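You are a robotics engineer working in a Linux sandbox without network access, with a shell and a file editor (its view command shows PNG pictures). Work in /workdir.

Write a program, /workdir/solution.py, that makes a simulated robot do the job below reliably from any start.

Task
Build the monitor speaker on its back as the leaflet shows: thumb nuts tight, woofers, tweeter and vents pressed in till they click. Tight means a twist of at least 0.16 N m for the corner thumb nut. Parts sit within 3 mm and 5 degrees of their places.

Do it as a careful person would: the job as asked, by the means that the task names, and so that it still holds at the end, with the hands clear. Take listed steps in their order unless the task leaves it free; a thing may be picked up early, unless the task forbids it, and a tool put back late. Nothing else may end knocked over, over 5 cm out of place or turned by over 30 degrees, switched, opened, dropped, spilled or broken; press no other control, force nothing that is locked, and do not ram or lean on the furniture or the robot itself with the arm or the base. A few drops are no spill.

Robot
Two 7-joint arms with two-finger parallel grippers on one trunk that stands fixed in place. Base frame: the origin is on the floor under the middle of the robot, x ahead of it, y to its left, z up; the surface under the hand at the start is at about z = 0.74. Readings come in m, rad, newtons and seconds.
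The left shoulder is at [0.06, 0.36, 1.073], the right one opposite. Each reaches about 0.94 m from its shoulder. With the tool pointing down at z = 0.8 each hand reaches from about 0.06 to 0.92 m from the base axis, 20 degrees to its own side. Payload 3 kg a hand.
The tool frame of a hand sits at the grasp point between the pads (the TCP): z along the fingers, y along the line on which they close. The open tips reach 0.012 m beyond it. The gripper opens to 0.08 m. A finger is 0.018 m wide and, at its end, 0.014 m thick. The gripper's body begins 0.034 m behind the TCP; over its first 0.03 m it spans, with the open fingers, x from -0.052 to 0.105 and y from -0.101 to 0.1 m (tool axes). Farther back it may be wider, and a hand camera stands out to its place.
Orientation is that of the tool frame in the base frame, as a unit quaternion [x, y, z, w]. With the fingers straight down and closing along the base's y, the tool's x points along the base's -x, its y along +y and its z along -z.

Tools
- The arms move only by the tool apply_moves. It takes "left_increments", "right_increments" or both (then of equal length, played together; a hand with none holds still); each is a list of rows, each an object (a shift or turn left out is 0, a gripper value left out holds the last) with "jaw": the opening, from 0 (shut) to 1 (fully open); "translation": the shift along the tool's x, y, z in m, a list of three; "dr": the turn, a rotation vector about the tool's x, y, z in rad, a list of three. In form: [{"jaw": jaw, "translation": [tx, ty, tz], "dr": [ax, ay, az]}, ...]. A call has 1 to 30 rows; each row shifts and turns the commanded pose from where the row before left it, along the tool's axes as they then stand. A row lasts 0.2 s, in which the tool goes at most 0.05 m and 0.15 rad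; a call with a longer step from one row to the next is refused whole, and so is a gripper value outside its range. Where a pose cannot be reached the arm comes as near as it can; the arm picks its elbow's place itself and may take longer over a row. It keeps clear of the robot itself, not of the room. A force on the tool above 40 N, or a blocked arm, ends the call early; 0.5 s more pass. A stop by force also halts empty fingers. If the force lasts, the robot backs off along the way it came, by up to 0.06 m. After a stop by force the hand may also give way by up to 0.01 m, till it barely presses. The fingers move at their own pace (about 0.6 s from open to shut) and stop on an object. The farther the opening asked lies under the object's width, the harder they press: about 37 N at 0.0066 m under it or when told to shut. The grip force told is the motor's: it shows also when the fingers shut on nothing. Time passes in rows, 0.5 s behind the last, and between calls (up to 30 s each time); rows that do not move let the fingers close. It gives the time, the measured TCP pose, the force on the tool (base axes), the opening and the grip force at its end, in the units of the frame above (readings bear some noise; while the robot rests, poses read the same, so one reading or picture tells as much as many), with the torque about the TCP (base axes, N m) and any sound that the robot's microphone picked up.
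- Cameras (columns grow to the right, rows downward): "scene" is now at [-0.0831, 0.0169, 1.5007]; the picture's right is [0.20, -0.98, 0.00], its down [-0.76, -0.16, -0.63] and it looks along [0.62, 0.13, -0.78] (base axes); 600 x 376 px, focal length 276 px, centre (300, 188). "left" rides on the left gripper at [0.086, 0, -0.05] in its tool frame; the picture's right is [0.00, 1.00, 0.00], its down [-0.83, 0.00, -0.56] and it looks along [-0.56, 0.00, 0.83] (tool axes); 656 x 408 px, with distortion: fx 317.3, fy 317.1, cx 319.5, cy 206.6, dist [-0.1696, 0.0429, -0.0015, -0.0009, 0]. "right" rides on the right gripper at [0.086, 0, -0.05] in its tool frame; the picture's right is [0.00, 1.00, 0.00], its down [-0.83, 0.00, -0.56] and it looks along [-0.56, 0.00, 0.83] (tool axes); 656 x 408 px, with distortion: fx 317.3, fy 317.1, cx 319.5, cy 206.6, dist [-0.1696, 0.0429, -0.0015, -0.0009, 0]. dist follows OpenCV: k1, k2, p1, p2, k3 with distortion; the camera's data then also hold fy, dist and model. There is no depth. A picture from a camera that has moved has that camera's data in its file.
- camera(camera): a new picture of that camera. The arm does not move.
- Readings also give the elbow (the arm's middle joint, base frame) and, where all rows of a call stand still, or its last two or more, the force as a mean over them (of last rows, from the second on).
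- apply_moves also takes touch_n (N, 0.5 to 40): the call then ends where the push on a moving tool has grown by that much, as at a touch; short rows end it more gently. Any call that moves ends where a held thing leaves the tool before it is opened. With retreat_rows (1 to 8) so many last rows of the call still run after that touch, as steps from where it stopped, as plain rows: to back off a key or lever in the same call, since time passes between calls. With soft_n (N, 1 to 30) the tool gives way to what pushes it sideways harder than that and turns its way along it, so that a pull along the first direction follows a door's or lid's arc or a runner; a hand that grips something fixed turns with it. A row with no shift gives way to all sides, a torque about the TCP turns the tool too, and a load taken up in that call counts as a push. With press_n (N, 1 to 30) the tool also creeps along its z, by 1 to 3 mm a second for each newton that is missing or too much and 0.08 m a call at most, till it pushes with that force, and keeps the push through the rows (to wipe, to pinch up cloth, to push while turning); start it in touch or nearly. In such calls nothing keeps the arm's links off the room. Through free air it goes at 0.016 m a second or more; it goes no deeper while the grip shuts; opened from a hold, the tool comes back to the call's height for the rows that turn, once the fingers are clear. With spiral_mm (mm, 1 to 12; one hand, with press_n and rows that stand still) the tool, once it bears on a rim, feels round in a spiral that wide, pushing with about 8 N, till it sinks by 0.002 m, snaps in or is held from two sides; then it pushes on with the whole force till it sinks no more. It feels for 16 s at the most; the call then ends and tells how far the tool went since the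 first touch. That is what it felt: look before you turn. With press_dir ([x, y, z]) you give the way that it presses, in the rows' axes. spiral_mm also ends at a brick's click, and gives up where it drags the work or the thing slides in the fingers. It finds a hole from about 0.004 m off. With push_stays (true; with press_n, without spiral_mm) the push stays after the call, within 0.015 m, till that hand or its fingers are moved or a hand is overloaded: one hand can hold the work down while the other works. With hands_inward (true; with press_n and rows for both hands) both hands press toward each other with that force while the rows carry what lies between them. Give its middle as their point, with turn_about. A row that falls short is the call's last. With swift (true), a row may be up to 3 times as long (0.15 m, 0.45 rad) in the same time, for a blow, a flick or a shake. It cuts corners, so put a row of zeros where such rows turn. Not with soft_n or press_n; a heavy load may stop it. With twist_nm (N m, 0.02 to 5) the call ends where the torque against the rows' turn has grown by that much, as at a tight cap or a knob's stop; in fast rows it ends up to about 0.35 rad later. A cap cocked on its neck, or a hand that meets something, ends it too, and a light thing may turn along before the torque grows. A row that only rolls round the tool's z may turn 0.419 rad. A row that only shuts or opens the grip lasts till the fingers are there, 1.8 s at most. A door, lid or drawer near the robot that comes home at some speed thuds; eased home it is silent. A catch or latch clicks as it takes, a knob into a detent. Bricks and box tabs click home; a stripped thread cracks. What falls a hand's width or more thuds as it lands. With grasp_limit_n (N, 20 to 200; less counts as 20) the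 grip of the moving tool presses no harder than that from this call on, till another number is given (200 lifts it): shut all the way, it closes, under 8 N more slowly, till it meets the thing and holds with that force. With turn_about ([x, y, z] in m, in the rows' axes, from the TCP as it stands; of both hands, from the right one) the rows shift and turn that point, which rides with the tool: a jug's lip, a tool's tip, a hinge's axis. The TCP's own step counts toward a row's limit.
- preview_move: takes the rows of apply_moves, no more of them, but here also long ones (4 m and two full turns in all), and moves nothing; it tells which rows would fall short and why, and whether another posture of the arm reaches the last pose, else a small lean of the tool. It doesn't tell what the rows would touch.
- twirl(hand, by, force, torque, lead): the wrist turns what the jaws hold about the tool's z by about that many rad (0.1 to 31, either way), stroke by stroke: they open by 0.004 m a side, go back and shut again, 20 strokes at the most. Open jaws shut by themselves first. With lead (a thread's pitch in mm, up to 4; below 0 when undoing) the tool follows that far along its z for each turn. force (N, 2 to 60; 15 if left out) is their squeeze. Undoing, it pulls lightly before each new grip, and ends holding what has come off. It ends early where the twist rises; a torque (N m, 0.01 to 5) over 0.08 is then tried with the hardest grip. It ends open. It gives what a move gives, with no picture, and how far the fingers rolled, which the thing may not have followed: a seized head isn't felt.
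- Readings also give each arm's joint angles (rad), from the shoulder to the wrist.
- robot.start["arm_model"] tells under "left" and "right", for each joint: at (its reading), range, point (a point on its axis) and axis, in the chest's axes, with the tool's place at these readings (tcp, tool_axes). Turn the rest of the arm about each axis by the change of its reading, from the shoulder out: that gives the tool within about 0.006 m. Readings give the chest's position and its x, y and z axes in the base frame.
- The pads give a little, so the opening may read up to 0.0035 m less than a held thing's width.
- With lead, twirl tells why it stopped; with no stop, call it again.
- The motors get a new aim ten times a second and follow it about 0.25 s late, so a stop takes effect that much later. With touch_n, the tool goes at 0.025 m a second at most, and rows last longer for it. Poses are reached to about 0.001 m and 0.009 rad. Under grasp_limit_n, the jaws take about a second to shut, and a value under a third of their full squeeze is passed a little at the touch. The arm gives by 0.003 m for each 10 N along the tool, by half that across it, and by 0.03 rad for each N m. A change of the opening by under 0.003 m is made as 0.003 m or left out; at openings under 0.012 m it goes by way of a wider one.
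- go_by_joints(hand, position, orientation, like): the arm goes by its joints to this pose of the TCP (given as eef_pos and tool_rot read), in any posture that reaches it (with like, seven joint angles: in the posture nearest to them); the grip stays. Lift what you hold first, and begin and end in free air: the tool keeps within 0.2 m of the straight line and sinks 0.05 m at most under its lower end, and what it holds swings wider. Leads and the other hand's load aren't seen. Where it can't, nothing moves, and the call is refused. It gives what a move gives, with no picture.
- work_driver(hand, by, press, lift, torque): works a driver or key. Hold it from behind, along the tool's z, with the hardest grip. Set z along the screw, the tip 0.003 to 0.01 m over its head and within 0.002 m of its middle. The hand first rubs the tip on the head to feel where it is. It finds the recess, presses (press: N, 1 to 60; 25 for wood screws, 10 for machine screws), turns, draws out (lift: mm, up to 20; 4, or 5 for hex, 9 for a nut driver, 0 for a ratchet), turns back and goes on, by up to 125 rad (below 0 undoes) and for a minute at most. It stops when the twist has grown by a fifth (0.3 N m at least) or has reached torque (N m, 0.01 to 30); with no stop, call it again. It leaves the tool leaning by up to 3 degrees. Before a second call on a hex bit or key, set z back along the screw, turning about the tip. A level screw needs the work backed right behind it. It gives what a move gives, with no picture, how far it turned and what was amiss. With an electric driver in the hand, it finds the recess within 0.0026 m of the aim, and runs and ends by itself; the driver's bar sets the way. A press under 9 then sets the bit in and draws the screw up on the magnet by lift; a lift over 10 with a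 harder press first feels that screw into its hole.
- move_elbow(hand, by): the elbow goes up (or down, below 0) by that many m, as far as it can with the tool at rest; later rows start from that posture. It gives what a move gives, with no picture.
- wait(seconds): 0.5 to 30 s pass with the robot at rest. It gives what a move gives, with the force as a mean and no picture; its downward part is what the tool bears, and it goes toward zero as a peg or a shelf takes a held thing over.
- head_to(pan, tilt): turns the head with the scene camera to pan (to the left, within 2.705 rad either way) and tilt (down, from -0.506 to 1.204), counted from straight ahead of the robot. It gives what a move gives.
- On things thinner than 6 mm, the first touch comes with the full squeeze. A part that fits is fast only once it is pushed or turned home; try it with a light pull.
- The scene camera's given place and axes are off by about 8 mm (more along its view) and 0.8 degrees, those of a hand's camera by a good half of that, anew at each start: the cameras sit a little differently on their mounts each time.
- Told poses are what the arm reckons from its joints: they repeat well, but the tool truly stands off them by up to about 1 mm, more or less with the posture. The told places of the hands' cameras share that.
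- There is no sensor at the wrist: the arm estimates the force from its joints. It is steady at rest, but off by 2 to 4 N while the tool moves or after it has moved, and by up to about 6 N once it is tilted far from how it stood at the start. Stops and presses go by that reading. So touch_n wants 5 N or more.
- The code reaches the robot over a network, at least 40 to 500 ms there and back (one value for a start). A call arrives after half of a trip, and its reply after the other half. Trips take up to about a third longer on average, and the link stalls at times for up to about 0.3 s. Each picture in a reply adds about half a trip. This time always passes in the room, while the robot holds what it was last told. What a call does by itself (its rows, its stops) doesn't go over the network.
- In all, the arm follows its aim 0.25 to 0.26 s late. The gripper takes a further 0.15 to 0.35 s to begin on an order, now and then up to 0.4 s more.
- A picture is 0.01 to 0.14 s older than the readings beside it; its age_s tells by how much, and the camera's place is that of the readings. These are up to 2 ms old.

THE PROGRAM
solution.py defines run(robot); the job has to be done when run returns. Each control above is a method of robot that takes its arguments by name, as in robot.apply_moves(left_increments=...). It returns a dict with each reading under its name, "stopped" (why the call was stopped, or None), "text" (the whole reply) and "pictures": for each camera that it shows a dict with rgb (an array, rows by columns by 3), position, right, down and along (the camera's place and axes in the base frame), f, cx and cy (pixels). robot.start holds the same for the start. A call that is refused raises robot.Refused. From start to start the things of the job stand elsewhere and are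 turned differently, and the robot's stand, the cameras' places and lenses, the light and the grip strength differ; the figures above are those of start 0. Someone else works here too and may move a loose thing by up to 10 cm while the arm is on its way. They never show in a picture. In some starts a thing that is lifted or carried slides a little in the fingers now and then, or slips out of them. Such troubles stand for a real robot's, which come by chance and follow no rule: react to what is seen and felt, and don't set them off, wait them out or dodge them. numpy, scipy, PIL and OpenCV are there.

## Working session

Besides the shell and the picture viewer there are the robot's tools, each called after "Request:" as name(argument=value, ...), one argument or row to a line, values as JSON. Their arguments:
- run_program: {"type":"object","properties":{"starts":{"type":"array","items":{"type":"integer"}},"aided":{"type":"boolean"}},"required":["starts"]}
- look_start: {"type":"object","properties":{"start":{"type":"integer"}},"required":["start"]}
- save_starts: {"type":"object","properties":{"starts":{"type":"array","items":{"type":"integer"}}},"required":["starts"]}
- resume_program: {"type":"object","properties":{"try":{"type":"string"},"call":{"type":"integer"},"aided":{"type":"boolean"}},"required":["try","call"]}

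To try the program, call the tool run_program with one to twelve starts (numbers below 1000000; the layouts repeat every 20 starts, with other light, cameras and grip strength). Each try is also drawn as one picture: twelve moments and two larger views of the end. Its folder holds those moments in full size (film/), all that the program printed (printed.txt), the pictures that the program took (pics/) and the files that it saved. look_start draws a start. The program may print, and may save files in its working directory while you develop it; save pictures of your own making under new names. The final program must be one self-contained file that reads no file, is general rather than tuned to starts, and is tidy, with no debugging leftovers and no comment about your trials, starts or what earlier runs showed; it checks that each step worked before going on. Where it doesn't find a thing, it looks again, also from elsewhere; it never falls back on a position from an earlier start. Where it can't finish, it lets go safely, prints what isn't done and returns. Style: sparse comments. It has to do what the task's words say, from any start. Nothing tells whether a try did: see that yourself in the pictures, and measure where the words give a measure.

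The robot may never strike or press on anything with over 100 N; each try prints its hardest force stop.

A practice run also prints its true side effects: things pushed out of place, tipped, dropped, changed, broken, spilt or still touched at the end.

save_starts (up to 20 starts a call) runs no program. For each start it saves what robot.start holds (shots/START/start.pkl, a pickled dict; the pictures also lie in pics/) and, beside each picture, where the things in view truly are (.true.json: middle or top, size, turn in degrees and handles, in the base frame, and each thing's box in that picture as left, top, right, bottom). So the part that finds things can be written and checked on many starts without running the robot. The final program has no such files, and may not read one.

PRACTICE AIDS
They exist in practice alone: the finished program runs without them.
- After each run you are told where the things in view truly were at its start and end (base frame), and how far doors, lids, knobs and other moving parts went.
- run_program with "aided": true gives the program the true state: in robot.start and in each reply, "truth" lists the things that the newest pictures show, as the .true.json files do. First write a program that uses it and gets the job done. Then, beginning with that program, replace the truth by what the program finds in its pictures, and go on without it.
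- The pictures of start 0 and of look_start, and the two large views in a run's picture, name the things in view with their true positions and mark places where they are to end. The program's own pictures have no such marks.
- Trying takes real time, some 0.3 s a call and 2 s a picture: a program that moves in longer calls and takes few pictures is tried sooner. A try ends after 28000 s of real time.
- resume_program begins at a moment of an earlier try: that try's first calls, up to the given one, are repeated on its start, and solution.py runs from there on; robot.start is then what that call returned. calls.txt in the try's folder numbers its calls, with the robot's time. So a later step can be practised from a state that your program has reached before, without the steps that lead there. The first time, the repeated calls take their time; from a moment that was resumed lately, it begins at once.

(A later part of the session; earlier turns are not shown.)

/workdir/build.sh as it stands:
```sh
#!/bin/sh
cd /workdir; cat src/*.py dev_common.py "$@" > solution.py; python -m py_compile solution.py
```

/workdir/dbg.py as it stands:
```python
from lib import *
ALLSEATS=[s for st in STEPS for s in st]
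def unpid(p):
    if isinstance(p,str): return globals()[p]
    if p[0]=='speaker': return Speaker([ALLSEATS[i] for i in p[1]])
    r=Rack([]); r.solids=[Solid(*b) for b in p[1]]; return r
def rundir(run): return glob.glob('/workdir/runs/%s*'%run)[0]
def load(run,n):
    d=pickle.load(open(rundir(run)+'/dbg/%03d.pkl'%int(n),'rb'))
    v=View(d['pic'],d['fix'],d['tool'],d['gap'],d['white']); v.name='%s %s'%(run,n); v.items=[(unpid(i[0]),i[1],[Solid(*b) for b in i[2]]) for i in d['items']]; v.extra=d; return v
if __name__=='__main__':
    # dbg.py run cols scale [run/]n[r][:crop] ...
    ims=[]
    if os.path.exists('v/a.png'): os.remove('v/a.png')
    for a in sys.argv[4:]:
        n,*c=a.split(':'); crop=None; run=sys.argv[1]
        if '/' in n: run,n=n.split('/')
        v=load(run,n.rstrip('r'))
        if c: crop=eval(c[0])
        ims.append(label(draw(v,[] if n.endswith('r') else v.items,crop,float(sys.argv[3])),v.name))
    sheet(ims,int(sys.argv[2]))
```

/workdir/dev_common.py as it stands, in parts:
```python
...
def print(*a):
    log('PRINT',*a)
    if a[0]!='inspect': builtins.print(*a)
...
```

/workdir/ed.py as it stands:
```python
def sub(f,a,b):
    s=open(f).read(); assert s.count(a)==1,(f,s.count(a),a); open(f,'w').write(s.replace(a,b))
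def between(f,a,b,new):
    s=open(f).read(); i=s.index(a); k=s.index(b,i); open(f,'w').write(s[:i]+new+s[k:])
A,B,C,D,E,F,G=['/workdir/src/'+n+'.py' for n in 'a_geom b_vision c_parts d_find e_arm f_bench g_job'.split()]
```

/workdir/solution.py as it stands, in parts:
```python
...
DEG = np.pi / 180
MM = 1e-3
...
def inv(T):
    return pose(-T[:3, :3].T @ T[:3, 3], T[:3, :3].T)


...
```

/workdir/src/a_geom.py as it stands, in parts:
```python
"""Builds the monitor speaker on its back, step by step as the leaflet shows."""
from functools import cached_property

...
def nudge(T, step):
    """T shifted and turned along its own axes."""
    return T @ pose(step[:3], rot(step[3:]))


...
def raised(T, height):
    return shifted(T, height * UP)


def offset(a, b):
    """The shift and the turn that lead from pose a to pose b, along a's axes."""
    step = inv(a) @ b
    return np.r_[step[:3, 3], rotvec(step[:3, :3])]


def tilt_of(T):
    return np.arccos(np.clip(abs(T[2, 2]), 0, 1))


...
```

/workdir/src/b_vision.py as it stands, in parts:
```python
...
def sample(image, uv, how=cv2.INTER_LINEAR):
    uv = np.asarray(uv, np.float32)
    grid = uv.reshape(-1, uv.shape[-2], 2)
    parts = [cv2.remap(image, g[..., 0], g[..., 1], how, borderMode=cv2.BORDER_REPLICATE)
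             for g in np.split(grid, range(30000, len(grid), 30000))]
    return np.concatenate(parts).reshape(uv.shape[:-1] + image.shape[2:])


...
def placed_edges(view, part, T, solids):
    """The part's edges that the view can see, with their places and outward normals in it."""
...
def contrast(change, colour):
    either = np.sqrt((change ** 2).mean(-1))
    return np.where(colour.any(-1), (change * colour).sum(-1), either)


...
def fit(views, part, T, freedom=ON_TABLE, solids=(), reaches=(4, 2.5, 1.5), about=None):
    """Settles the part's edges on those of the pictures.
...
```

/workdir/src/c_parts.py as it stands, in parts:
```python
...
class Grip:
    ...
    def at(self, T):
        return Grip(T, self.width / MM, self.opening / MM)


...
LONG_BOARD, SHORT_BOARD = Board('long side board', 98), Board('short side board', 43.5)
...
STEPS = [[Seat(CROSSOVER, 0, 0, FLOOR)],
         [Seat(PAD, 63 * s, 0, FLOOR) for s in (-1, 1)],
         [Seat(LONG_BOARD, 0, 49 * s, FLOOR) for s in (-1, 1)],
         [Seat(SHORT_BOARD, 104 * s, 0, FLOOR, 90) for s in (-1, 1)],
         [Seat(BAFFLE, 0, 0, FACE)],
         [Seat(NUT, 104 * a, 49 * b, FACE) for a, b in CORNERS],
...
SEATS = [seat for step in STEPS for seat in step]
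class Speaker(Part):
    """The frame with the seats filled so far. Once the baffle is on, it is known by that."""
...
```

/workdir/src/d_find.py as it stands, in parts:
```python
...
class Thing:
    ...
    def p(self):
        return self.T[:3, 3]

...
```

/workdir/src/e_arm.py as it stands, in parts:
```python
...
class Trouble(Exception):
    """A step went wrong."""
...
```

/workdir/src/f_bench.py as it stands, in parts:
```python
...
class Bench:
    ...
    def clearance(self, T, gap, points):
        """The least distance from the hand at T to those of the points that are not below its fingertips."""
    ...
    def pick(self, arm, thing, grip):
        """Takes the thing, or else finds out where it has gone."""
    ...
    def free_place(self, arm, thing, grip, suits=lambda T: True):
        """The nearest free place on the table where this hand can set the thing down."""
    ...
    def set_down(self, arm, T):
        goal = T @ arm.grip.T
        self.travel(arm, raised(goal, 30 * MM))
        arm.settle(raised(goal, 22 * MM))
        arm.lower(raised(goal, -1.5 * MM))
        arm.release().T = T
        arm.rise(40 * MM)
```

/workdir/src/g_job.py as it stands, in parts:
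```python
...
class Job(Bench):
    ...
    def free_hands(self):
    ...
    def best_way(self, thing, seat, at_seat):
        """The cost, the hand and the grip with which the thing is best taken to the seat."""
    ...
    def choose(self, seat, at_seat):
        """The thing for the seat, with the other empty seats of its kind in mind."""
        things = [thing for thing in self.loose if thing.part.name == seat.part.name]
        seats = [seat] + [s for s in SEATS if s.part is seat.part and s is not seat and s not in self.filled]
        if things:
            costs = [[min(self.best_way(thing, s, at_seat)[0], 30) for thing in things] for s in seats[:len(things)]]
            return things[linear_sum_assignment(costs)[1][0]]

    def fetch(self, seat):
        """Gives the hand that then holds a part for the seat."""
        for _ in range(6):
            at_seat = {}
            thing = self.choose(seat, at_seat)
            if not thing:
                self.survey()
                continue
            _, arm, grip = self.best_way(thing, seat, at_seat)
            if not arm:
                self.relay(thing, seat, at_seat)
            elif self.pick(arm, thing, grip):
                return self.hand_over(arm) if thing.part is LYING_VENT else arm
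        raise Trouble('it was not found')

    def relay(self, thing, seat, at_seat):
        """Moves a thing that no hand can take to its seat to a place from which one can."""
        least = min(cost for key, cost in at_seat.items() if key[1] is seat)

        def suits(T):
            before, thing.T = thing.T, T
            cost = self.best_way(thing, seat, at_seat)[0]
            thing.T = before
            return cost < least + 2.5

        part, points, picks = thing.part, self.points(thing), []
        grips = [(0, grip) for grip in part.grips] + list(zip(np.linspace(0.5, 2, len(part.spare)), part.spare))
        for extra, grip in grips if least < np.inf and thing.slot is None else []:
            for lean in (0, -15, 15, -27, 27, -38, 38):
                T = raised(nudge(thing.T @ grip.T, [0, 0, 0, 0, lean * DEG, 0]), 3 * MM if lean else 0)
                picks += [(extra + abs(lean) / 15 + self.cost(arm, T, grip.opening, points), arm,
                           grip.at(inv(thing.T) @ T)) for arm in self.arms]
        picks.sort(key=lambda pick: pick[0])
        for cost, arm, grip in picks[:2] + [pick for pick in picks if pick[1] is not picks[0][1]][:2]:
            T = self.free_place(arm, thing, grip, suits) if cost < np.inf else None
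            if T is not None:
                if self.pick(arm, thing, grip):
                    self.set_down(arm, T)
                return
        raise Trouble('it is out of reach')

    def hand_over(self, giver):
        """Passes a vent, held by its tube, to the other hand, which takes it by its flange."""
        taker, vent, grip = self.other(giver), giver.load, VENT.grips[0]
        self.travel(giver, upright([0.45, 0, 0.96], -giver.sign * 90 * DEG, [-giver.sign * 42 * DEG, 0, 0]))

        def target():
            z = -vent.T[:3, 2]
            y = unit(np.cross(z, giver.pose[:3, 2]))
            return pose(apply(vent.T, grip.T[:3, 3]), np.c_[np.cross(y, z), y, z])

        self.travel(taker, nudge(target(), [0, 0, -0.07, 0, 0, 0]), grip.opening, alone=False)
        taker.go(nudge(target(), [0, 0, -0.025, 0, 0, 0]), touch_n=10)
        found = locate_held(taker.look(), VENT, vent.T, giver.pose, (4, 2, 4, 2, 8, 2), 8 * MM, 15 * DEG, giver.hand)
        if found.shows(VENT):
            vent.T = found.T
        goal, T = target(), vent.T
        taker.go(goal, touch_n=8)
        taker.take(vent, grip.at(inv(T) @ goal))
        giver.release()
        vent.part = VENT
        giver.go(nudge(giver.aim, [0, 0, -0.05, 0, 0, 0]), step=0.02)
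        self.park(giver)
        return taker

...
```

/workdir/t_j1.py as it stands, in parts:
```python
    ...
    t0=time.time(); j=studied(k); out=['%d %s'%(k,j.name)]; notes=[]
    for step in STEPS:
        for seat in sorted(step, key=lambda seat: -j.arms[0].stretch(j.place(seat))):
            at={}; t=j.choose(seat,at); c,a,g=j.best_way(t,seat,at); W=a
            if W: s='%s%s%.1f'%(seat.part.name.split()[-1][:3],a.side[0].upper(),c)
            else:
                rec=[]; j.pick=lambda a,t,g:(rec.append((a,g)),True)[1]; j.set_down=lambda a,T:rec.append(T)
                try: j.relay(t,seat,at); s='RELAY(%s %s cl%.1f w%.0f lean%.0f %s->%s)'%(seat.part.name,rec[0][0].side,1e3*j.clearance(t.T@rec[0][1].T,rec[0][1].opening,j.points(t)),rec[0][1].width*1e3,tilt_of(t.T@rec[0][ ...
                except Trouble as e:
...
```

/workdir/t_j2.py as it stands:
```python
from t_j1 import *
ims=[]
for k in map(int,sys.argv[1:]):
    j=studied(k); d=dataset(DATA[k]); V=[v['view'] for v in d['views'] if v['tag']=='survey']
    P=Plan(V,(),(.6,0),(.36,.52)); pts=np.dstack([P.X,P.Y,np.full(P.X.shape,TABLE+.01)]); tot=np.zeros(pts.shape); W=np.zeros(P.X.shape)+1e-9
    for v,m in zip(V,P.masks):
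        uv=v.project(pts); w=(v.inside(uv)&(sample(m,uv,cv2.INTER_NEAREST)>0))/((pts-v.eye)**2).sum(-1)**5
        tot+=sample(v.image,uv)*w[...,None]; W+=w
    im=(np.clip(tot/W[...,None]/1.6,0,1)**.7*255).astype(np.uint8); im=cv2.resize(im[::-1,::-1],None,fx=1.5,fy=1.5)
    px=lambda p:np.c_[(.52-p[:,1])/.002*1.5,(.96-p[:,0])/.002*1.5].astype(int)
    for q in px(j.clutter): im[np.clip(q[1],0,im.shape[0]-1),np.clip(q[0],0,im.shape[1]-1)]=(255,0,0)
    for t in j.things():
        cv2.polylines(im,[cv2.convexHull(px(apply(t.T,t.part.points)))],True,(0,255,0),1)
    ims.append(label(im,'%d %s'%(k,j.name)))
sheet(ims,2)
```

```bash
cd /workdir && python - <<'X'
from ed import *
sub(A,"from functools import","from contextlib import contextmanager\nfrom functools import")
between(G,"    def relay","    def hand_over",'''    @contextmanager
    def ahead(self, seat):
        """Pretends for a while that the steps before the seat's are done."""
        done = [s for s in SEATS[:SEATS.index(seat)] if s.part is not seat.part]
        now = self.speaker.part, self.loose
        self.speaker.part = Speaker({*done, *self.filled})
        self.loose = [thing for thing in self.loose if all(thing.part.name != s.part.name for s in done)]
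        yield
        self.speaker.part, self.loose = now

    def ways_out(self, thing):
        """Cost, hand and grip of the ways to lift the thing at all, the best first."""
        part, points, ways = thing.part, self.points(thing), []
        spare = zip(np.linspace(0.5, 2, len(part.spare)), part.spare)
        for extra, grip in [*((0, grip) for grip in part.grips), *spare]:
            for lean in (0, -15, 15, -27, 27, -38, 38):
                T = raised(nudge(thing.T @ grip.T, [0, 0, 0, 0, lean * DEG, 0]), 3 * MM if lean else 0)
                ways += [(extra + abs(lean) / 15 + self.cost(arm, T, grip.opening, points), arm,
                          grip.at(inv(thing.T) @ T)) for arm in self.arms]
        return sorted(ways, key=lambda way: way[0])

    def relay(self, thing, seat):
        """Moves a thing that no hand can take to its seat to a place from which one can."""
        at_seat = {}

        def suits(T):
            before, thing.T = thing.T, T
            with self.ahead(seat):
                cost = self.best_way(thing, seat, at_seat)[0]
            thing.T = before
            return cost < min(at_seat.values()) + 2

        ways = self.ways_out(thing) if thing.slot is None else []
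        for cost, arm, grip in ways[:2] + [way for way in ways if way[1] is not ways[0][1]][:2]:
            T = self.free_place(arm, thing, grip, suits) if cost < np.inf else None
            if T is not None:
                if self.pick(arm, thing, grip):
                    self.set_down(arm, T)
                return
        raise Trouble('it is out of reach')

    def make_room(self):
        """Moves those things aside that the walls of the speaker are going to hem in."""
        for seat in SEATS[SEATS.index(STEPS[5][0]):]:
            with self.ahead(seat):
                thing = self.choose(seat, {})
                hemmed = thing and not self.best_way(thing, seat, {})[1]
                later = self.ways_out(thing)[0][0] if hemmed else 0
            if hemmed and self.ways_out(thing)[0][0] < later - 1:
                try:
                    self.relay(thing, seat)
                except Trouble as trouble:
                    print(f'{seat.part.name}: {trouble}')
                    self.free_hands()

''')
sub(G,"self.relay(thing, seat, at_seat)","self.relay(thing, seat)")
sub(G,'''        for step in STEPS:
            for seat''','''        for step in STEPS:
            if step[0].part is LONG_BOARD:
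                self.make_room()
            for seat''')
sub(G,"        for seat in SEATS[SEATS.index(STEPS[5][0]):]:\n","        for seat in [seat for seat in SEATS if isinstance(seat.part, Round)]:\n")
sub('t_j1.py',"j.relay(t,seat,at);","j.relay(t,seat);")
sub('t_j1.py',"    for step in STEPS:\n","""    for step in STEPS:
        if step[0].part is LONG_BOARD:
            rec=[]; j.pick=lambda a,t,g:(rec.append((a,t,g)),True)[1]
            def sd(a,T):
                a,t,g=rec[-1]; out.append('RELAY(early %s %s cl%.1f w%.0f lean%.0f %s->%s)'%(t.part.name,a.side,1e3*j.clearance(t.T@g.T,g.opening,j.points(t)),g.width*1e3,tilt_of(t.T@g.T)/DEG,t.p[:2].round(2),T[:2,3].round(2))); t.T=T
            j.set_down=sd; j.make_room()
""")
X
(python t_j1.py 0 1 2 3 4 5 > v/j1a.txt 2>&1 &  python t_j1.py 6 7 8 9 10 11 > v/j1b.txt 2>&1; wait); cat v/j1a.txt v/j1b.txt | grep -o -E '^[0-9]+ [0-9]+|RELAY\([^)]*\)|FAIL.*|h[1-9][0-9]*w|^ .*|[0-9]+s$'
```

```text
0 22
RELAY(damping pad left cl20.7 w60 lean27 [0.6  0.22]->[0.66 0.28])
RELAY(bass vent right cl20.9 w44 lean0 [ 0.4  -0.14]->[ 0.39 -0.18])
9s
1 23
h36w
RELAY(bass vent right cl19.9 w44 lean15 [ 0.69 -0.16]->[ 0.66 -0.22])
8s
2 27
7s
3 24
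h36w
RELAY(bass vent right cl29.4 w44 lean15 [ 0.51 -0.1 ]->[ 0.5  -0.15])
8s
4 25
RELAY(damping pad left cl5.6 w52 lean0 [0.8  0.34]->[0.5  0.48])
RELAY(early thumb nut right cl10.3 w22 lean15 [0.77 0.02]->[ 0.68 -0.1 ])
RELAY(woofer right cl45.0 w58 lean27 [ 0.88 -0.09]->[ 0.68 -0.08])
6s
5 28
6s
6 29
RELAY(thumb nut right cl9.9 w22 lean15 [ 0.67 -0.09]->[ 0.64 -0.12])
8s
7 30
5s
8 33
RELAY(damping pad left cl21.6 w60 lean27 [0.69 0.25]->[ 0.48 -0.08])
RELAY(early thumb nut left cl11.9 w22 lean15 [ 0.57 -0.05]->[ 0.54 -0.1 ])
RELAY(early bass vent left cl10.7 w44 lean0 [0.67 0.06]->[ 0.46 -0.06])
10s
9 34
7s
10 36
9s
11 39
RELAY(bass vent right cl18.7 w16 lean15 [ 0.77 -0.06]->[ 0.69 -0.12])
8s
```

```bash
cd /workdir
./build.sh
```

```text
(no output)
```

Request:
run_program(
  starts=[50,56],
)

```text
start 50: the program ran to its end; ended at 384 s after 175 calls; force stops 0; side effects: none; picture: runs/017_start50/film.png
truly, at the start (base frame, m): speaker frame middle [0.624, 0.191, 0.792], turned -153.0 degrees; crossover board middle [0.417, -0.09, 0.75], turned 86.0 degrees; damping pad middle [0.424, 0.488, 0.755], turned 56.0 degrees; damping pad middle [0.368, 0.372, 0.755], turned -149.0 degrees; long side board middle [0.615, 0.435, 0.783], turned -79.0 degrees; long side board middle [0.659, 0.444, 0.783], turned -79.0 degrees; short side board middle [0.559, 0.483, 0.783], turned -79.0 degrees; short side board middle [0.582, 0.369, 0.783], turned -79.0 degrees; front baffle middle [0.411, 0.178, 0.758], turned -86.0 degrees; corner thumb nut middle [0.624, -0.218, 0.747], turned -47.0 degrees; corner thumb nut middle [0.333, -0.051, 0.747], turned 164.0 degrees; corner thumb nut middle [0.484, -0.235, 0.747], turned -89.0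 degrees; corner thumb nut middle [0.389, -0.255, 0.747], turned 134.0 degrees; tweeter middle [0.364, 0.011, 0.752], turned -70.0 degrees; bass vent middle [0.602, -0.002, 0.751], turned -97.0 degrees; bass vent middle [0.375, -0.173, 0.751], turned 6.0 degrees
truly, at the end (base frame, m): speaker frame middle [0.624, 0.191, 0.792], turned -153.0 degrees; crossover board middle [0.48, 0.379, 0.75], turned 150.0 degrees; damping pad middle [0.424, 0.488, 0.755], turned 56.0 degrees; damping pad middle [0.368, 0.372, 0.755], turned -149.0 degrees; long side board middle [0.615, 0.435, 0.783], turned -79.0 degrees; long side board middle [0.659, 0.444, 0.783], turned -79.0 degrees; short side board middle [0.559, 0.483, 0.783], turned -79.0 degrees; short side board middle [0.582, 0.369, 0.783], turned -79.0 degrees; front baffle middle [0.411, 0.178, 0.758], turned -86.0 degrees; corner thumb nut middle [0.624, -0.218, 0.747], turned -47.0 degrees; corner thumb nut middle [0.333, -0.051, 0.747], turned 164.0 degrees; corner thumb nut middle [0.484, -0.235, 0.747], turned -89.0 degrees; corner thumb nut middle [0.389, -0.255, 0.747], turned 134.0 degrees; tweeter middle [0.364, 0.011, 0.752], turned -70.0 degrees; bass vent middle [0.602, -0.002, 0.751], turned -97.0 degrees; bass vent middle [0.375, -0.173, 0.751], turned 6.0 degrees
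crossover board: the crossover board does not sit in the fingers as it should
crossover board: the crossover board does not sit in the fingers as it should
crossover board: the crossover board does not sit in the fingers as it should
crossover board: the crossover board does not sit in the fingers as it should
crossover board: the crossover board does not sit in the fingers as it should
crossover board: the crossover board does not sit in the fingers as it should
stopped: the crossover board does not sit in the fingers as it should
not fitted: crossover board, damping pad, damping pad, long side board, long side board, short side board, short side board, front baffle, thumb nut, thumb nut, thumb nut, thumb nut, tweeter, bass vent, bass vent, woofer, woofer

start 56: the program ran to its end; ended at 607 s after 300 calls; force stops 0; side effects: none; picture: runs/017_start56/film.png
truly, at the start (base frame, m): speaker frame middle [0.56, -0.026, 0.792], turned -162.0 degrees; crossover board middle [0.459, -0.438, 0.75], turned -178.0 degrees; damping pad middle [0.348, 0.223, 0.755], turned -128.0 degrees; damping pad middle [0.666, 0.187, 0.755], turned 44.0 degrees; long side board middle [0.518, 0.254, 0.783], turned -86.0 degrees; long side board middle [0.563, 0.257, 0.783], turned -86.0 degrees; short side board middle [0.469, 0.309, 0.783], turned -86.0 degrees; short side board middle [0.478, 0.193, 0.783], turned -86.0 degrees; front baffle middle [0.337, -0.044, 0.758], turned -86.0 degrees; corner thumb nut middle [0.476, -0.168, 0.747], turned -66.0 degrees; corner thumb nut middle [0.319, -0.316, 0.747], turned -98.0 degrees; corner thumb nut middle [0.397, -0.282, 0.747], turned -64.0 degrees; corner thumb nut middle [0.468, -0.222, 0.747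], turned 130.0 degrees; tweeter middle [0.35, -0.226, 0.752], turned 164.0 degrees; bass vent middle [0.564, -0.375, 0.751], turned -51.0 degrees; bass vent middle [0.534, -0.26, 0.751], turned -99.0 degrees
truly, at the end (base frame, m): speaker frame middle [0.566, -0.031, 0.792], turned -166.0 degrees; crossover board middle [0.567, -0.032, 0.764], turned -166.0 degrees; damping pad middle [0.62, 0.001, 0.773], turned -164.0 degrees; damping pad middle [0.561, -0.159, 0.755], turned -1.0 degrees; long side board middle [0.518, 0.254, 0.783], turned -86.0 degrees; long side board middle [0.563, 0.257, 0.783], turned -86.0 degrees; short side board middle [0.469, 0.309, 0.783], turned -86.0 degrees; short side board middle [0.478, 0.193, 0.783], turned -86.0 degrees; front baffle middle [0.337, -0.044, 0.758], turned -86.0 degrees; corner thumb nut middle [0.476, -0.168, 0.747], turned -66.0 degrees; corner thumb nut middle [0.319, -0.316, 0.747], turned -98.0 degrees; corner thumb nut middle [0.397, -0.282, 0.747], turned -64.0 degrees; corner thumb nut middle [0.468, -0.222, 0.747], turned 130.0 degrees; tweeter middle [0.35, -0.226, 0.752], turned 164.0 degrees; bass vent middle [0.564, -0.375, 0.751], turned -51.0 degrees; bass vent middle [0.534, -0.26, 0.751], turned -99.0 degrees
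damping pad: the damping pad does not sit in the fingers as it should
damping pad: its seat is out of reach
damping pad: the damping pad does not sit in the fingers as it should
damping pad: the frame was not found
damping pad: the damping pad slipped out of the fingers
damping pad: the damping pad does not sit in the fingers as it should
stopped: the damping pad does not sit in the fingers as it should
not fitted: damping pad, long side board, long side board, short side board, short side board, front baffle, thumb nut, thumb nut, thumb nut, thumb nut, tweeter, bass vent, bass vent, woofer, woofer
```

```bash
cd /workdir && sed -n 40,75p runs/017_start50/log.txt | cut -c1-200; echo; grep -n -A200 "====== " runs/017_start56/log.txt | cut -d- -f2- | cut -c1-170 | head -130
```

```text
   -> True [-3.  -1.7  0.8] [-0.   0.2 -0.4]
 find speaker frame 1 [([0.624, 0.192], 27)]
 find board rack 1 [([0.614, 0.436], -79)]
 find front baffle 1 [([0.411, 0.179], 94)]
 find woofer 2 [([0.617, -0.139], 1), ([0.702, -0.008], 4)]
 find crossover board 1 [([0.418, -0.089], 86)]
 find damping pad 2 [([0.368, 0.372], 31), ([0.423, 0.489], 56)]
 find tweeter 1 [([0.364, 0.012], 0)]
 find bass vent 2 [([0.394, -0.172], -174), ([0.599, -0.021], 83)]
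 find thumb nut 4 [([0.333, -0.052], 6), ([0.389, -0.255], 1), ([0.485, -0.236], 1), ([0.624, -0.219], 1)]
====== 36 crossover board [0. 0.]
-- pick left crossover board 
  #37 81s l x1  [411.8 180.  929.8] 167.8 [-0.  0. -0.] g80.1 0N 
  #38 85s l x13  [417.7 -88.4 929.5] -94.0 [-2.  2.  1.] g44.0 0N 
  #39 90s l x3 touch=12 [418.1 -88.7 809.8] -94.3 [-1. -0.  1.] g44.0 0N 
 loc 17 crossover board [ 3.72 -4.61  0.  ] [0.  0.  2.5] 0.00 n0
-- look_for left crossover board
  #41 92s l x3  [417.4 -88.8 929.3] -94.5 [0. 1. 0.] g44.0 0N 
  #42 96s l x14  [ 387.6 -149.5  999.2] 0.2 [-0.  0.  1.] g44.0 0N 
  #44 98s l x3  [387.6 -28.6 999.6] 0.1 [-2. -1.  0.] g44.0 0N 
 find crossover board 1 [([0.419, -0.033], 85)]
-- pick left crossover board 
  #46 102s l x14  [418.8 -32.5 929.3] -95.5 [-1.  0.  2.] g44.0 0N 
  #47 108s l x3 touch=12 [418.4 -32.8 809.8] -95.3 [-1. -1.  2.] g44.0 0N 
 loc 20 crossover board [-0.11 -0.1   0.  ] [ 0.   0.  -0.2] 0.84 n120
  #49 110s l x1 touch=12 [418.6 -32.4 784.3] -95.3 [-1. -0.  1.] g44.0 0N 
  #50 112s l x5 touch=8 [418.3 -32.4 764.1] -95.3 [-1.  1.  1.] g44.0 0N 
  #51 114s l x1 grasp=200 [418.3 -32.4 764.3] -95.3 [-0.  1.  1.] g25.7 42N 
  #52 116s l x3  [418.5 -33.  794.4] -95.3 [-1.  1. -0.] g25.7 42N 
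-- approach left 
  #53 117s l x4  [418.1 -32.6 929.3] -95.4 [-0.  0.  1.] g25.7 42N 
  #54 121s l x16  [623.1 192.5 930.3] 26.8 [-0. -0.  0.] g25.7 42N 
 held 21 crossover board [ 0.   0.4 -0.2] [-0.1 -0.3  0. ] 0.69 n58
 loc 21 speaker frame [0.38 0.56 0.32] [ 0.    0.   -0.03] 0.75 n183
-- aim_at left   
  #56 128s l x3 touch=12 [624.6 191.9 797.9] 27.3 [-1. -0.  1.] g25.7 42N 

50:====== 36 crossover board [0. 0.]
-- pick right crossover board 
  #37 79s l x1  [334.6 -43.4 930.1] 139.1 [ 0.  2. -1.] g79.9 0N 
  #38 86s l x28  [ 350.1  500.6 1049.2] 0.2 [0. 0. 0.] g79.9 0N 
  #39 87s r x4  [ 457.5 -437.3  929.4] 2.1 [-2.  1.  3.] g44.0 0N 
  #40 93s r x3 touch=12 [ 457.4 -438.   808.7] 2.2 [-0.  3.  1.] g44.0 0N 
 loc 17 crossover board [0.22 0.33 0.  ] [ 0.  0. -0.] 0.87 n124
  #42 95s r x1 touch=12 [ 457.9 -437.9  783.6] 2.2 [-1. -1.  1.] g44.0 0N 
  #43 96s r x1  [ 457.9 -437.8  784.8] 2.6 [-1. -0. -0.] g44.0 0N 
  #44 97s r x5 touch=8 [ 457.6 -438.2  764.7] 2.6 [-2.  1.  1.] g44.0 0N 
  #45 99s r x1 grasp=200 [ 457.5 -438.1  764.9] 2.6 [-1.  1.  1.] g25.7 40N 
  #46 100s r x3  [ 457.7 -438.2  794.5] 2.6 [ 0.  0. -3.] g25.7 41N 
-- approach right 
  #47 102s r x4  [ 457.3 -437.6  929.4] 2.6 [ 1.  1. -2.] g25.7 41N 
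  #48 105s r x10  [556.7 -26.2 929. ] 18.4 [-1.  0. -1.] g25.7 41N 
 held 18 crossover board [ 1.  -0.2 -1.3] [-0.2 -0.3  0. ] 0.61 n51
 loc 18 speaker frame [ 0.36  0.18 -0.08] [0.   0.   0.15] 0.91 n190
-- aim_at right   
  #50 111s r x3 touch=12 [557.7 -25.3 796.1] 18.4 [0. 2. 3.] g25.7 41N 
 held 19 crossover board [-0.6 -0.5  0.1] [-0.2  1.2  0.2] 0.64 n54
 loc 19 speaker frame [ 0.96  0.28 -0.13] [0.   0.   0.01] 0.66 n84
  #52 113s r x1 touch=12 [557.7 -24.5 788.1] 18.9 [0. 1. 0.] g25.7 41N 
  #53 114s r x1  [559.3 -25.  789.1] 18.9 [ 0.  1. -0.] g25.7 41N 
-- sway_down right   
  #54 116s r x24 touch=7 [559.2 -25.1 786.8] 18.1 [-2. -0.  0.] g25.7 41N stopped in row 4 (right hand): TOUCH
  #55 120s r x18 press=6 [559.6 -24.9 778.9] 17.9 [-5. -1.  6.] g25.7 41N 
   -> True [ 0.4  0.3 15.3] [ 0.3 -0.3 -0.7]
  #56 121s r x1 touch=7 [559.5 -24.9 778.7] 17.9 [-7. -3. 10.] g25.7 42N 
  #57 123s r x1  [559.4 -25.  778.7] 17.9 [-0.  1. -0.] g35.6 0N 
  #58 124s r x5  [560.  -24.2 834.6] 17.9 [ 1.  0. -2.] g35.6 0N 
-- inspect right crossover board 
 loc 20 speaker frame [-0.39 -0.01 -0.14] [0.   0.   0.01] 0.85 n171
 loc 20 crossover board [ 0.56  0.49 -0.38] [-0.23  0.4  -0.08] 0.73 n104
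PRINT inspect crossover board [ 0.3  0.4 -0.4 -0.1  0.4 -0.1] 0.73 104
84:====== 59 damping pad [63.  0.]
-- pick left damping pad 
  #60 127s r x3  [560.  -23.7 928. ] 17.9 [-2.  2. -2.] g35.6 0N 
  #61 130s r x12  [ 348.1 -496.7 1050.7] 0.0 [ 1.  1. -1.] g35.6 0N 
  #62 132s l x7  [348.4 225.  930. ] -37.3 [ 0. -0. -1.] g68.0 0N 
  #63 137s l x3 touch=12 [349.2 224.8 809.8] -37.3 [-0. -0.  0.] g68.0 0N 
 loc 21 damping pad [-0.55 -0.78  0.  ] [ 0.    0.   -0.08] 0.96 n69
  #65 139s l x1 touch=12 [348.9 223.6 784.5] -37.3 [ 0. -0. -2.] g68.0 0N 
  #66 141s l x5 touch=8 [348.9 223.7 764.8] -37.3 [ 1. -1. -1.] g68.0 0N 
  #67 142s l x1 grasp=200 [348.8 223.8 765.1] -37.3 [ 1. -1.  1.] g38.6 3N 
  #68 144s l x3  [349.3 223.9 794.4] -37.3 [ 0. -0. -2.] g38.6 3N 
-- approach left 
  #69 146s l x4  [348.  224.3 929.7] -37.6 [ 1. -1. -1.] g38.6 2N 
  #70 149s l x8  [619.3  -6.  932.7] -71.4 [ 1. -1. -1.] g38.6 2N 
 held 22 damping pad [ 1.8 -0.1 -1.2] [-0.1  1.4 -0.1] 0.43 n16
 held 22 damping pad [-3.4  0.1 12.5] [  0.1 -29.    0.1] 0.69 n24
 loc 22 speaker frame [ 1.68  0.83 -1.45] [ 0.    0.   -0.14] 0.69 n526
-- aim_at left   
  #72 156s l x4 touch=12 [621.8  -8.9 813.4] -71.4 [ 0.  1. -2.] g38.6 3N 
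 held 23 damping pad [0.9 0.1 3.1] [-0.  -5.7  0.1] 0.46 n23
 held 23 damping pad [-0.2 -0.   8.3] [  0.  -10.   -0.1] 0.75 n39
 loc 23 speaker frame [-0.19  0.19 -0.34] [ 0.   0.  -0.1] 0.68 n235
  #74 158s l x2 touch=12 [624.9 -13.3 816. ] -71.1 [1. 4. 6.] g38.6 3N 
  #75 159s l x1  [624.9 -14.3 814.8] -71.5 [1. 4. 7.] g38.6 2N 
  #76 160s l x1  [623.8 -13.2 813.2] -71.6 [2. 4. 6.] g38.6 3N 
  #77 161s l x1  [623.8 -13.4 812.9] -71.6 [2. 4. 7.] g38.6 3N 
  #78 162s l x4 touch=7 [622.5 -12.4 807.2] -71.6 [1. 5. 2.] g38.6 3N stopped in row 3 (left hand): TOUCH
  #79 164s l x3 touch=7 [622.4 -13.3 806.6] -72.0 [-1.  5.  2.] g38.6 3N stopped in row 3 (left hand): TOUCH
  #80 165s l x1  [622.3 -13.5 806.2] -71.7 [-3.  5.  1.] g57.8 0N 
  #81 167s l x5  [621.1 -13.4 866.9] -72.4 [ 0.  0. -1.] g57.8 0N 
-- inspect left damping pad 
 loc 24 speaker frame [ 5.07 -3.06 -1.13] [ 0.    0.   -2.68] 0.43 n237
 loc 24 damping pad [1.34 1.74 4.24] [ 2.49  1.15 -2.28] 0.75 n54
PRINT inspect damping pad [ 1.8  1.2  4.2  2.7  0.3 -2.3] 0.75 54
63.   0.]
-- pick left damping pad 
  #83 169s l x2  [621.7 -14.5 929.7] -72.4 [ 1.  1. -2.] g57.8 0N 
  #84 171s l x9  [666.7 186.4 932.8] -47.3 [ 1. -0. -2.] g67.8 0N 
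  #85 177s l x3 touch=12 [666.2 189.1 811. ] -47.3 [ 1. -1. -0.] g67.8 0N 
 loc 25 damping pad [-0.21 -0.96  0.  ] [0.   0.   1.07] 0.97 n70
  #87 179s l x1 touch=12 [665.8 188.8 787.1] -46.3 [ 2. -0.  0.] g67.8 0N 
  #88 180s l x1  [665.5 188.1 785.2] -45.8 [ 2.  0. -1.] g67.8 0N 
  #89 181s l x1  [666.2 188.2 784.6] -45.8 [ 1.  0. -1.] g67.8 0N 
  #90 183s l x5 touch=8 [666.4 188.1 764.5] -45.8 [ 0. -0. -1.] g67.8 0N 
  #91 184s l x1 grasp=200 [665.7 188.  764.9] -45.5 [ 1. -1.  1.] g36.7 4N stopped in row 1 (left hand): the held thing left the tool; the commanded pose is now the measu
  #92 185s l x3  [665.4 187.8 795.1] -45.4 [-0.  0. -1.] g36.7 4N 
-- approach left 
  #93 187s l x4  [664.9 187.9 930.2] -45.4 [ 0.  1. -1.] g36.7 4N 
  #94 189s l x7  [501.2 -44.8 930.4] -71.6 [ 1. -0. -1.] g36.7 4N 
 held 26 damping pad [-0.5 -0.   1.8] [-0.  -2.7 -0.2] 0.46 n16
 held 26 damping pad [-5.9 -0.2 10.6] [  0.1 -15.3  -0.1] 0.52 n23
PRINT damping pad: the damping pad does not sit in the fingers as it should
-- set_down left 
  #96 191s l x3  [ 560.  -160.1  929.2] -89.8 [0. 1. 0.] g36.7 4N 
  #97 197s l x4 touch=12 [ 560.4 -159.5  794. ] -89.7 [-0. -1. -1.] g36.7 4N 
  #98 198s l x1 touch=12 [ 559.9 -160.   785.6] -89.7 [-1. -1. -1.] g36.7 4N 
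  #99 199s l x1  [ 560.3 -159.9  787. ] -90.2 [-0. -2. -1.] g36.7 4N 
  #100 201s l x5 touch=7 [ 560.1 -159.6  764.5] -90.2 [ 1. -2. -0.] g36.7 4N stopped in row 5 (left hand): TOUCH
  #101 202s l x1  [ 560.  -159.6  764.5] -90.2 [ 1. -1. -1.] g57.8 0N 
  #102 203s l x3  [ 560.3 -159.5  804.1] -90.2 [ 1.  0. -1.] g57.8 0N 
-- pick right damping pad 
  #103 204s l x3  [ 560.5 -160.3  929.3] -90.2 [ 1.  1. -1.] g57.8 0N 
  #104 208s l x16  [ 349.4  498.7 1052.4] 0.1 [ 1.  1. -0.] g57.8 0N 
  #105 212s r x12  [ 558.  -156.8  928.8] 89.9 [ 1. -1.  1.] g67.5 0N 
  #106 217s r x3 touch=12 [ 557.4 -158.3  808. ] 90.0 [-0.  0.  0.] g67.5 0N 
 loc 27 damping pad [-1.76  0.18  0.  ] [ 0.    0.   -0.05] 1.00 n72
  #108 219s r x1 touch=12 [ 556.  -157.7  783.5] 90.0 [-0.  1.  0.] g67.5 0N 
  #109 220s r x1  [ 556.8 -158.8  783.5] 90.0 [-0.  1. -0.] g67.5 0N 
  #110 221s r x1  [ 557.8 -158.9  783.4] 90.0 [-0.  2. -0.] g67.5 0N 
  #111 222s r x1  [ 557.5 -159.8  784.5] 90.0 [ 0.  2. -1.] g67.5 0N 
  #112 224s r x5 touch=8 [ 557.6 -160.   764.3] 90.0 [-1.  1.  1.] g67.5 0N 
  #113 225s r x1 grasp=200 [ 557.8 -160.2  764.8] 90.0 [-1.  1.  1.] g37.0 5N stopped in row 1 (right hand): the held thing left the tool; the commanded pose is now the m
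  #114 226s r x3  [ 558.  -160.3  794.3] 90.0 [-1.  1. -2.] g37.0 4N 
-- approach right 
  #115 228s r x4  [ 558.2 -160.9  930.5] 90.0 [ 1. -0. -1.] g37.0 3N 
  #116 229s r x3  [501.5 -45.4 931.2] 108.2 [ 0.  1. -3.] g37.0 3N 
 held 28 damping pad [-0.1 -0.  -1.5] [ 0.  -5.  -0.6] 0.43 n15
 held 28 damping pad [-6.  -0.2  8.8] [  0.1 -19.5  -0.6] 0.61 n19
 loc 28 speaker frame [ 3.2  -5.36  0.08] [ 0.    0.   -2.76] 0.42 n289
-- look_for right speaker frame
  #118 234s r x16  [ 531.3  -85.1 1000.8] 0.0 [ 1.  0. -3.] g37.0 4N 
  #120 235s r x3  [ 531.7   34.7 1001. ] 0.0 [ 0. -1. -2.] g37.0 4N 
 find speaker frame 1 []
-- survey
  #122 243s r x13  [ 351.3 -500.7 1052.6] 0.2 [-1.  1. -2.] g37.0 4N 
  #123 245s l x5  [ 377.9  311.8 1031.5] 0.2 [ 1.  1. -1.] g79.7 0N 
  #125 247s l x5  [ 568.1  312.  1001.5] 0.2 [ 0.  2. -1.] g79.7 0N 
  #127 249s l x6  [ 568.5   42.8 1000.7] 0.3 [ 1.  1. -1.] g79.7 0N 
  #129 251s l x5  [ 377.9   42.3 1031.6] 0.2 [ 2.  1. -1.] g79.7 0N 
  #131 254s l x11  [ 349.1  498.1 1052. ] -0.0 [ 0. -1. -0.] g79.7 0N 
  #132 256s r x3  [ 380.1 -406.9 1032.2] -0.1 [-0.  1.  0.] g37.0 3N 
  #134 258s r x5  [ 569.7 -407.2  999.9] -0.1 [-0.  1.  1.] g37.0 4N 
  #136 261s r x7  [ 568.9 -136.8  999.8] -0.1 [-0. -2. -1.] g37.0 4N 
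  #138 263s r x5  [ 379.5 -137.  1032.1] -0.1 [-1.  2.  1.] g37.0 3N 
 find speaker frame 1 []
 find board rack 1 [([0.519, 0.256], -86)]
```

```bash
cd /workdir && tail -n1 runs/017_start5*/log.txt; sed -n 76,80p runs/017_start50/log.txt | cut -c1-200; python dbg.py 017_start56 3 2 22:200,100,460,330 22r:200,100,460,330 23r:200,100,460,330 017_start50/22:200,100,460,330 017_start50/22r:200,100,460,330 19:200,100,460,330
```

```text
==> runs/017_start50/log.txt <==
real 371

==> runs/017_start56/log.txt <==
real 733
 held 22 crossover board [ 3.2 -0.8 -1.6] [-0.4 -7.2  0.9] 0.34 n29
 held 22 crossover board [ 3.2 -0.6 -1.7] [-0.  -7.3  1. ] 0.39 n33
PRINT crossover board: the crossover board does not sit in the fingers as it should
-- set_down left 
  #58 131s l x3  [623.5 192.7 929.4] 27.3 [-1. -0.  0.] g25.7 42N 
```

View /workdir/v/a.png

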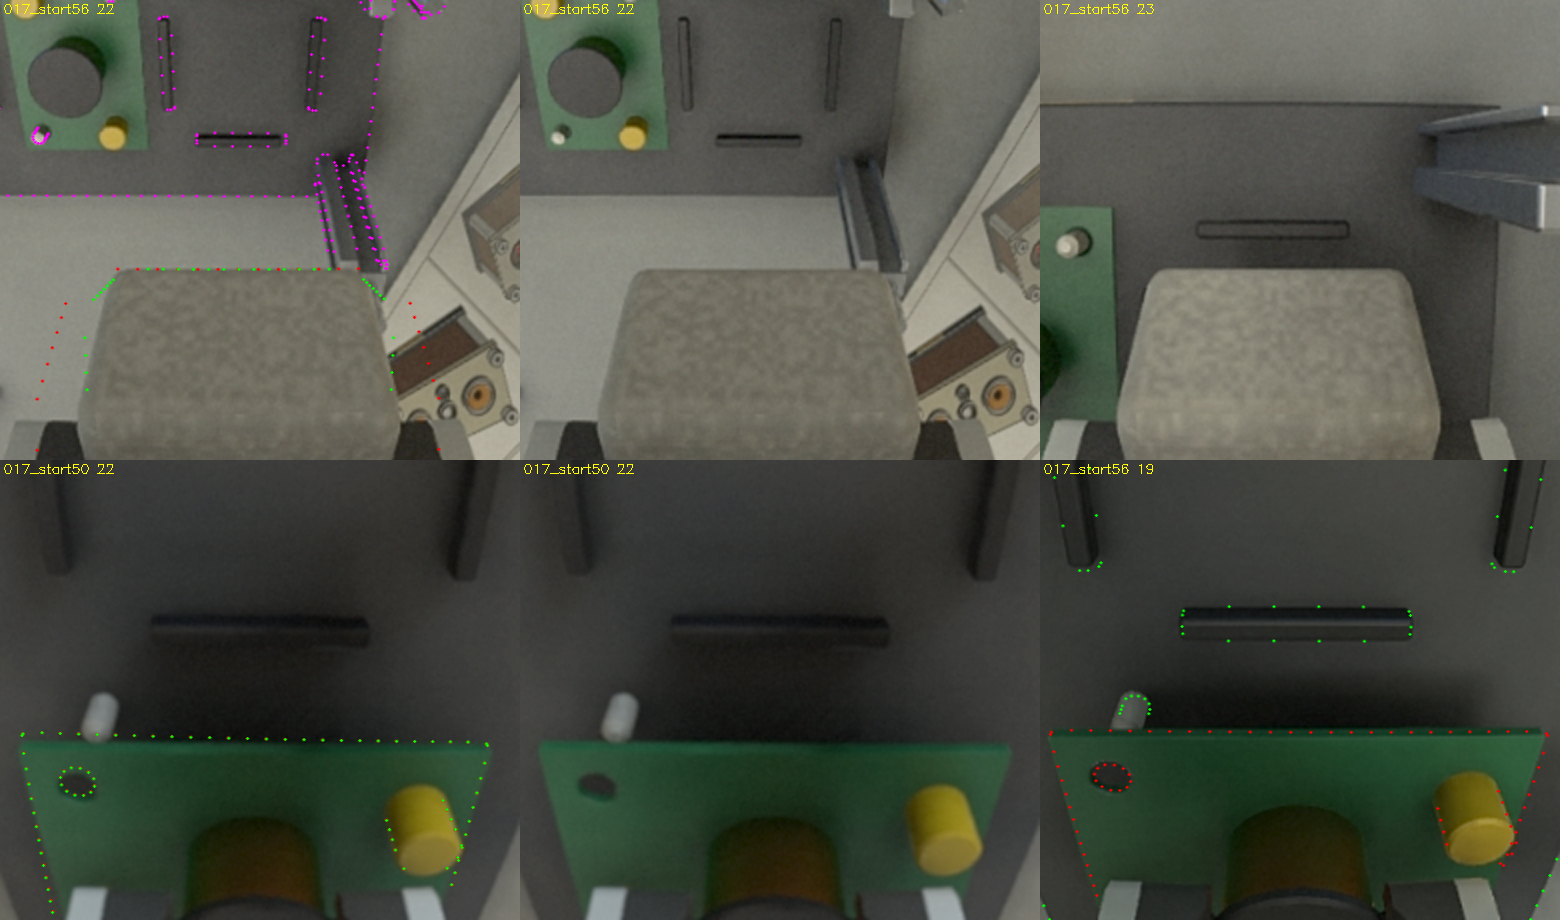

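```bash
cd /workdir && cat > t_h1.py <<'E'
from dbg import *
v=load('017_start50',22); v0=load('017_start50',21)
part,T0,_=v0.items[0]; T=v.tool@inv(v0.tool)@T0
e,uv,n=placed_edges(v,part,T,())
s=np.arange(-6,6.1,1)
prof=sample(v.image,uv[:,None]+s[:,None]*n[:,None])
sl=contrast(prof[:,1:]-prof[:,:-1],e[:,None,9:])
for i in range(0,len(e),4): print((e[i,:3]*1e3).round(),(sl[i]*1e3).round().astype(int),prof[i,0],prof[i,-1])
print(v.white)
f=fit([v],part,T,part.in_hand,about=v.tool); print(f.share,f.count,offset(v.tool,f.T@inv(T)@v.tool)*[1e3,1e3,1e3,57,57,57])
E
python t_h1.py
```

```text
[ -7. -36.   2.] [-7  6 17 14 28 47 36 19 15 11  6 -8] [0.26 0.49 0.35] [0.38 0.4  0.43]
[  4. -36.   2.] [ -33  -80 -129 -164 -164  -92  -13   14    3   18   17    0] [1.31 1.15 0.32] [0.34 0.35 0.39]
[ 16. -36.   2.] [ 1  4 15 18 25 14 12 25 18  4 14 -3] [0.26 0.54 0.37] [0.32 0.34 0.38]
[-7. 36.  2.] [ 4  2  8 10 10  9 20 21 18 -6 25 16] [0.27 0.46 0.34] [0.35 0.36 0.38]
[ 4. 36.  2.] [-1  1 10 -4 14 16  6 -6  8 31 22  5] [0.3  0.58 0.41] [0.32 0.33 0.36]
[16. 36.  2.] [ 0 -5 14  2  1 16 30 20 19 20 10  7] [0.29 0.61 0.42] [0.34 0.35 0.37]
[ 25. -30.   0.] [-11 -23 -29  -9  25  45  39  31  16   5  -2   5] [0.25 0.56 0.39] [0.25 0.27 0.28]
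[ 25. -19.   0.] [-18 -19 -18  -3  21  24  14  25  25  10   4   1] [0.14 0.39 0.22] [0.14 0.16 0.17]
[25. -7.  0.] [-10 -15  -5  13  13   2   3  17  21   8   1  -1] [0.09 0.29 0.15] [0.07 0.08 0.08]
[25.  4.  0.] [ -4  10   9  11  -2  -5 -13  -7  14  12   5  -9] [0.1  0.32 0.16] [0.05 0.06 0.06]
[25. 16.  0.] [ -2  -2 -21  -3  16  -2   2   6  25  10   4 -11] [0.14 0.42 0.25] [0.08 0.09 0.1 ]
[25. 27.  0.] [-20 -31 -19   9  32  42  26  10  20  37  20  -4] [0.23 0.55 0.38] [0.27 0.28 0.28]
[ 25. -36.   1.] [-7  4 33 54 42 23 23 12  3 -3 12  9] [0.22 0.58 0.4 ] [0.34 0.35 0.39]
[-10.   9.  20.] [ -2   6   8  -2  -7 -11 -17 -34 -14  -4  -5  -5] [0.27 0.27 0.28] [0.08 0.09 0.11]
[-13.  -1.  20.] [  0   0   1   3   0 -14 -23 -24 -12  12  36  37] [0.28 0.29 0.3 ] [0.3  0.32 0.34]
[ -9. -10.  20.] [-13  -3  -1   7  22  39  35   6   5   2  -4  -4] [0.23 0.24 0.25] [0.43 0.43 0.45]
[16. 31.  2.] [  3   1   2  25  38  42  39  -3 -47 -59 -14  -5] [0.21 0.21 0.22] [0.28 0.61 0.42]
[15. 26.  2.] [  4   9   7  34  20  10  -7 -15 -20  -2   5   0] [0.2  0.19 0.21] [0.23 0.51 0.35]
[20. 27.  2.] [ -7   6  13  14  13  -7 -11   6   9  -2  -4   8] [0.2  0.21 0.21] [0.24 0.53 0.37]
[ 15. -30.   9.] [-44 -25  12  73 168 266 275 147  38   9  -6  12] [1.25 1.08 0.29] [0.3  0.38 0.37]
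[ 12. -21.   2.] [44 47 47 38 29 28 30 45 40 25  7  5] [0.52 0.45 0.02] [0.15 0.27 0.18]
[98.64 95.56 84.91]
0.4642857142857143 39 [-0.61 -0.54  0.35 -0.72 -0.46 -0.58]
```

```bash
cd /workdir && python dbg.py 017_start56 2 1.2 24 28 29 30
```

```text
(no output)
```

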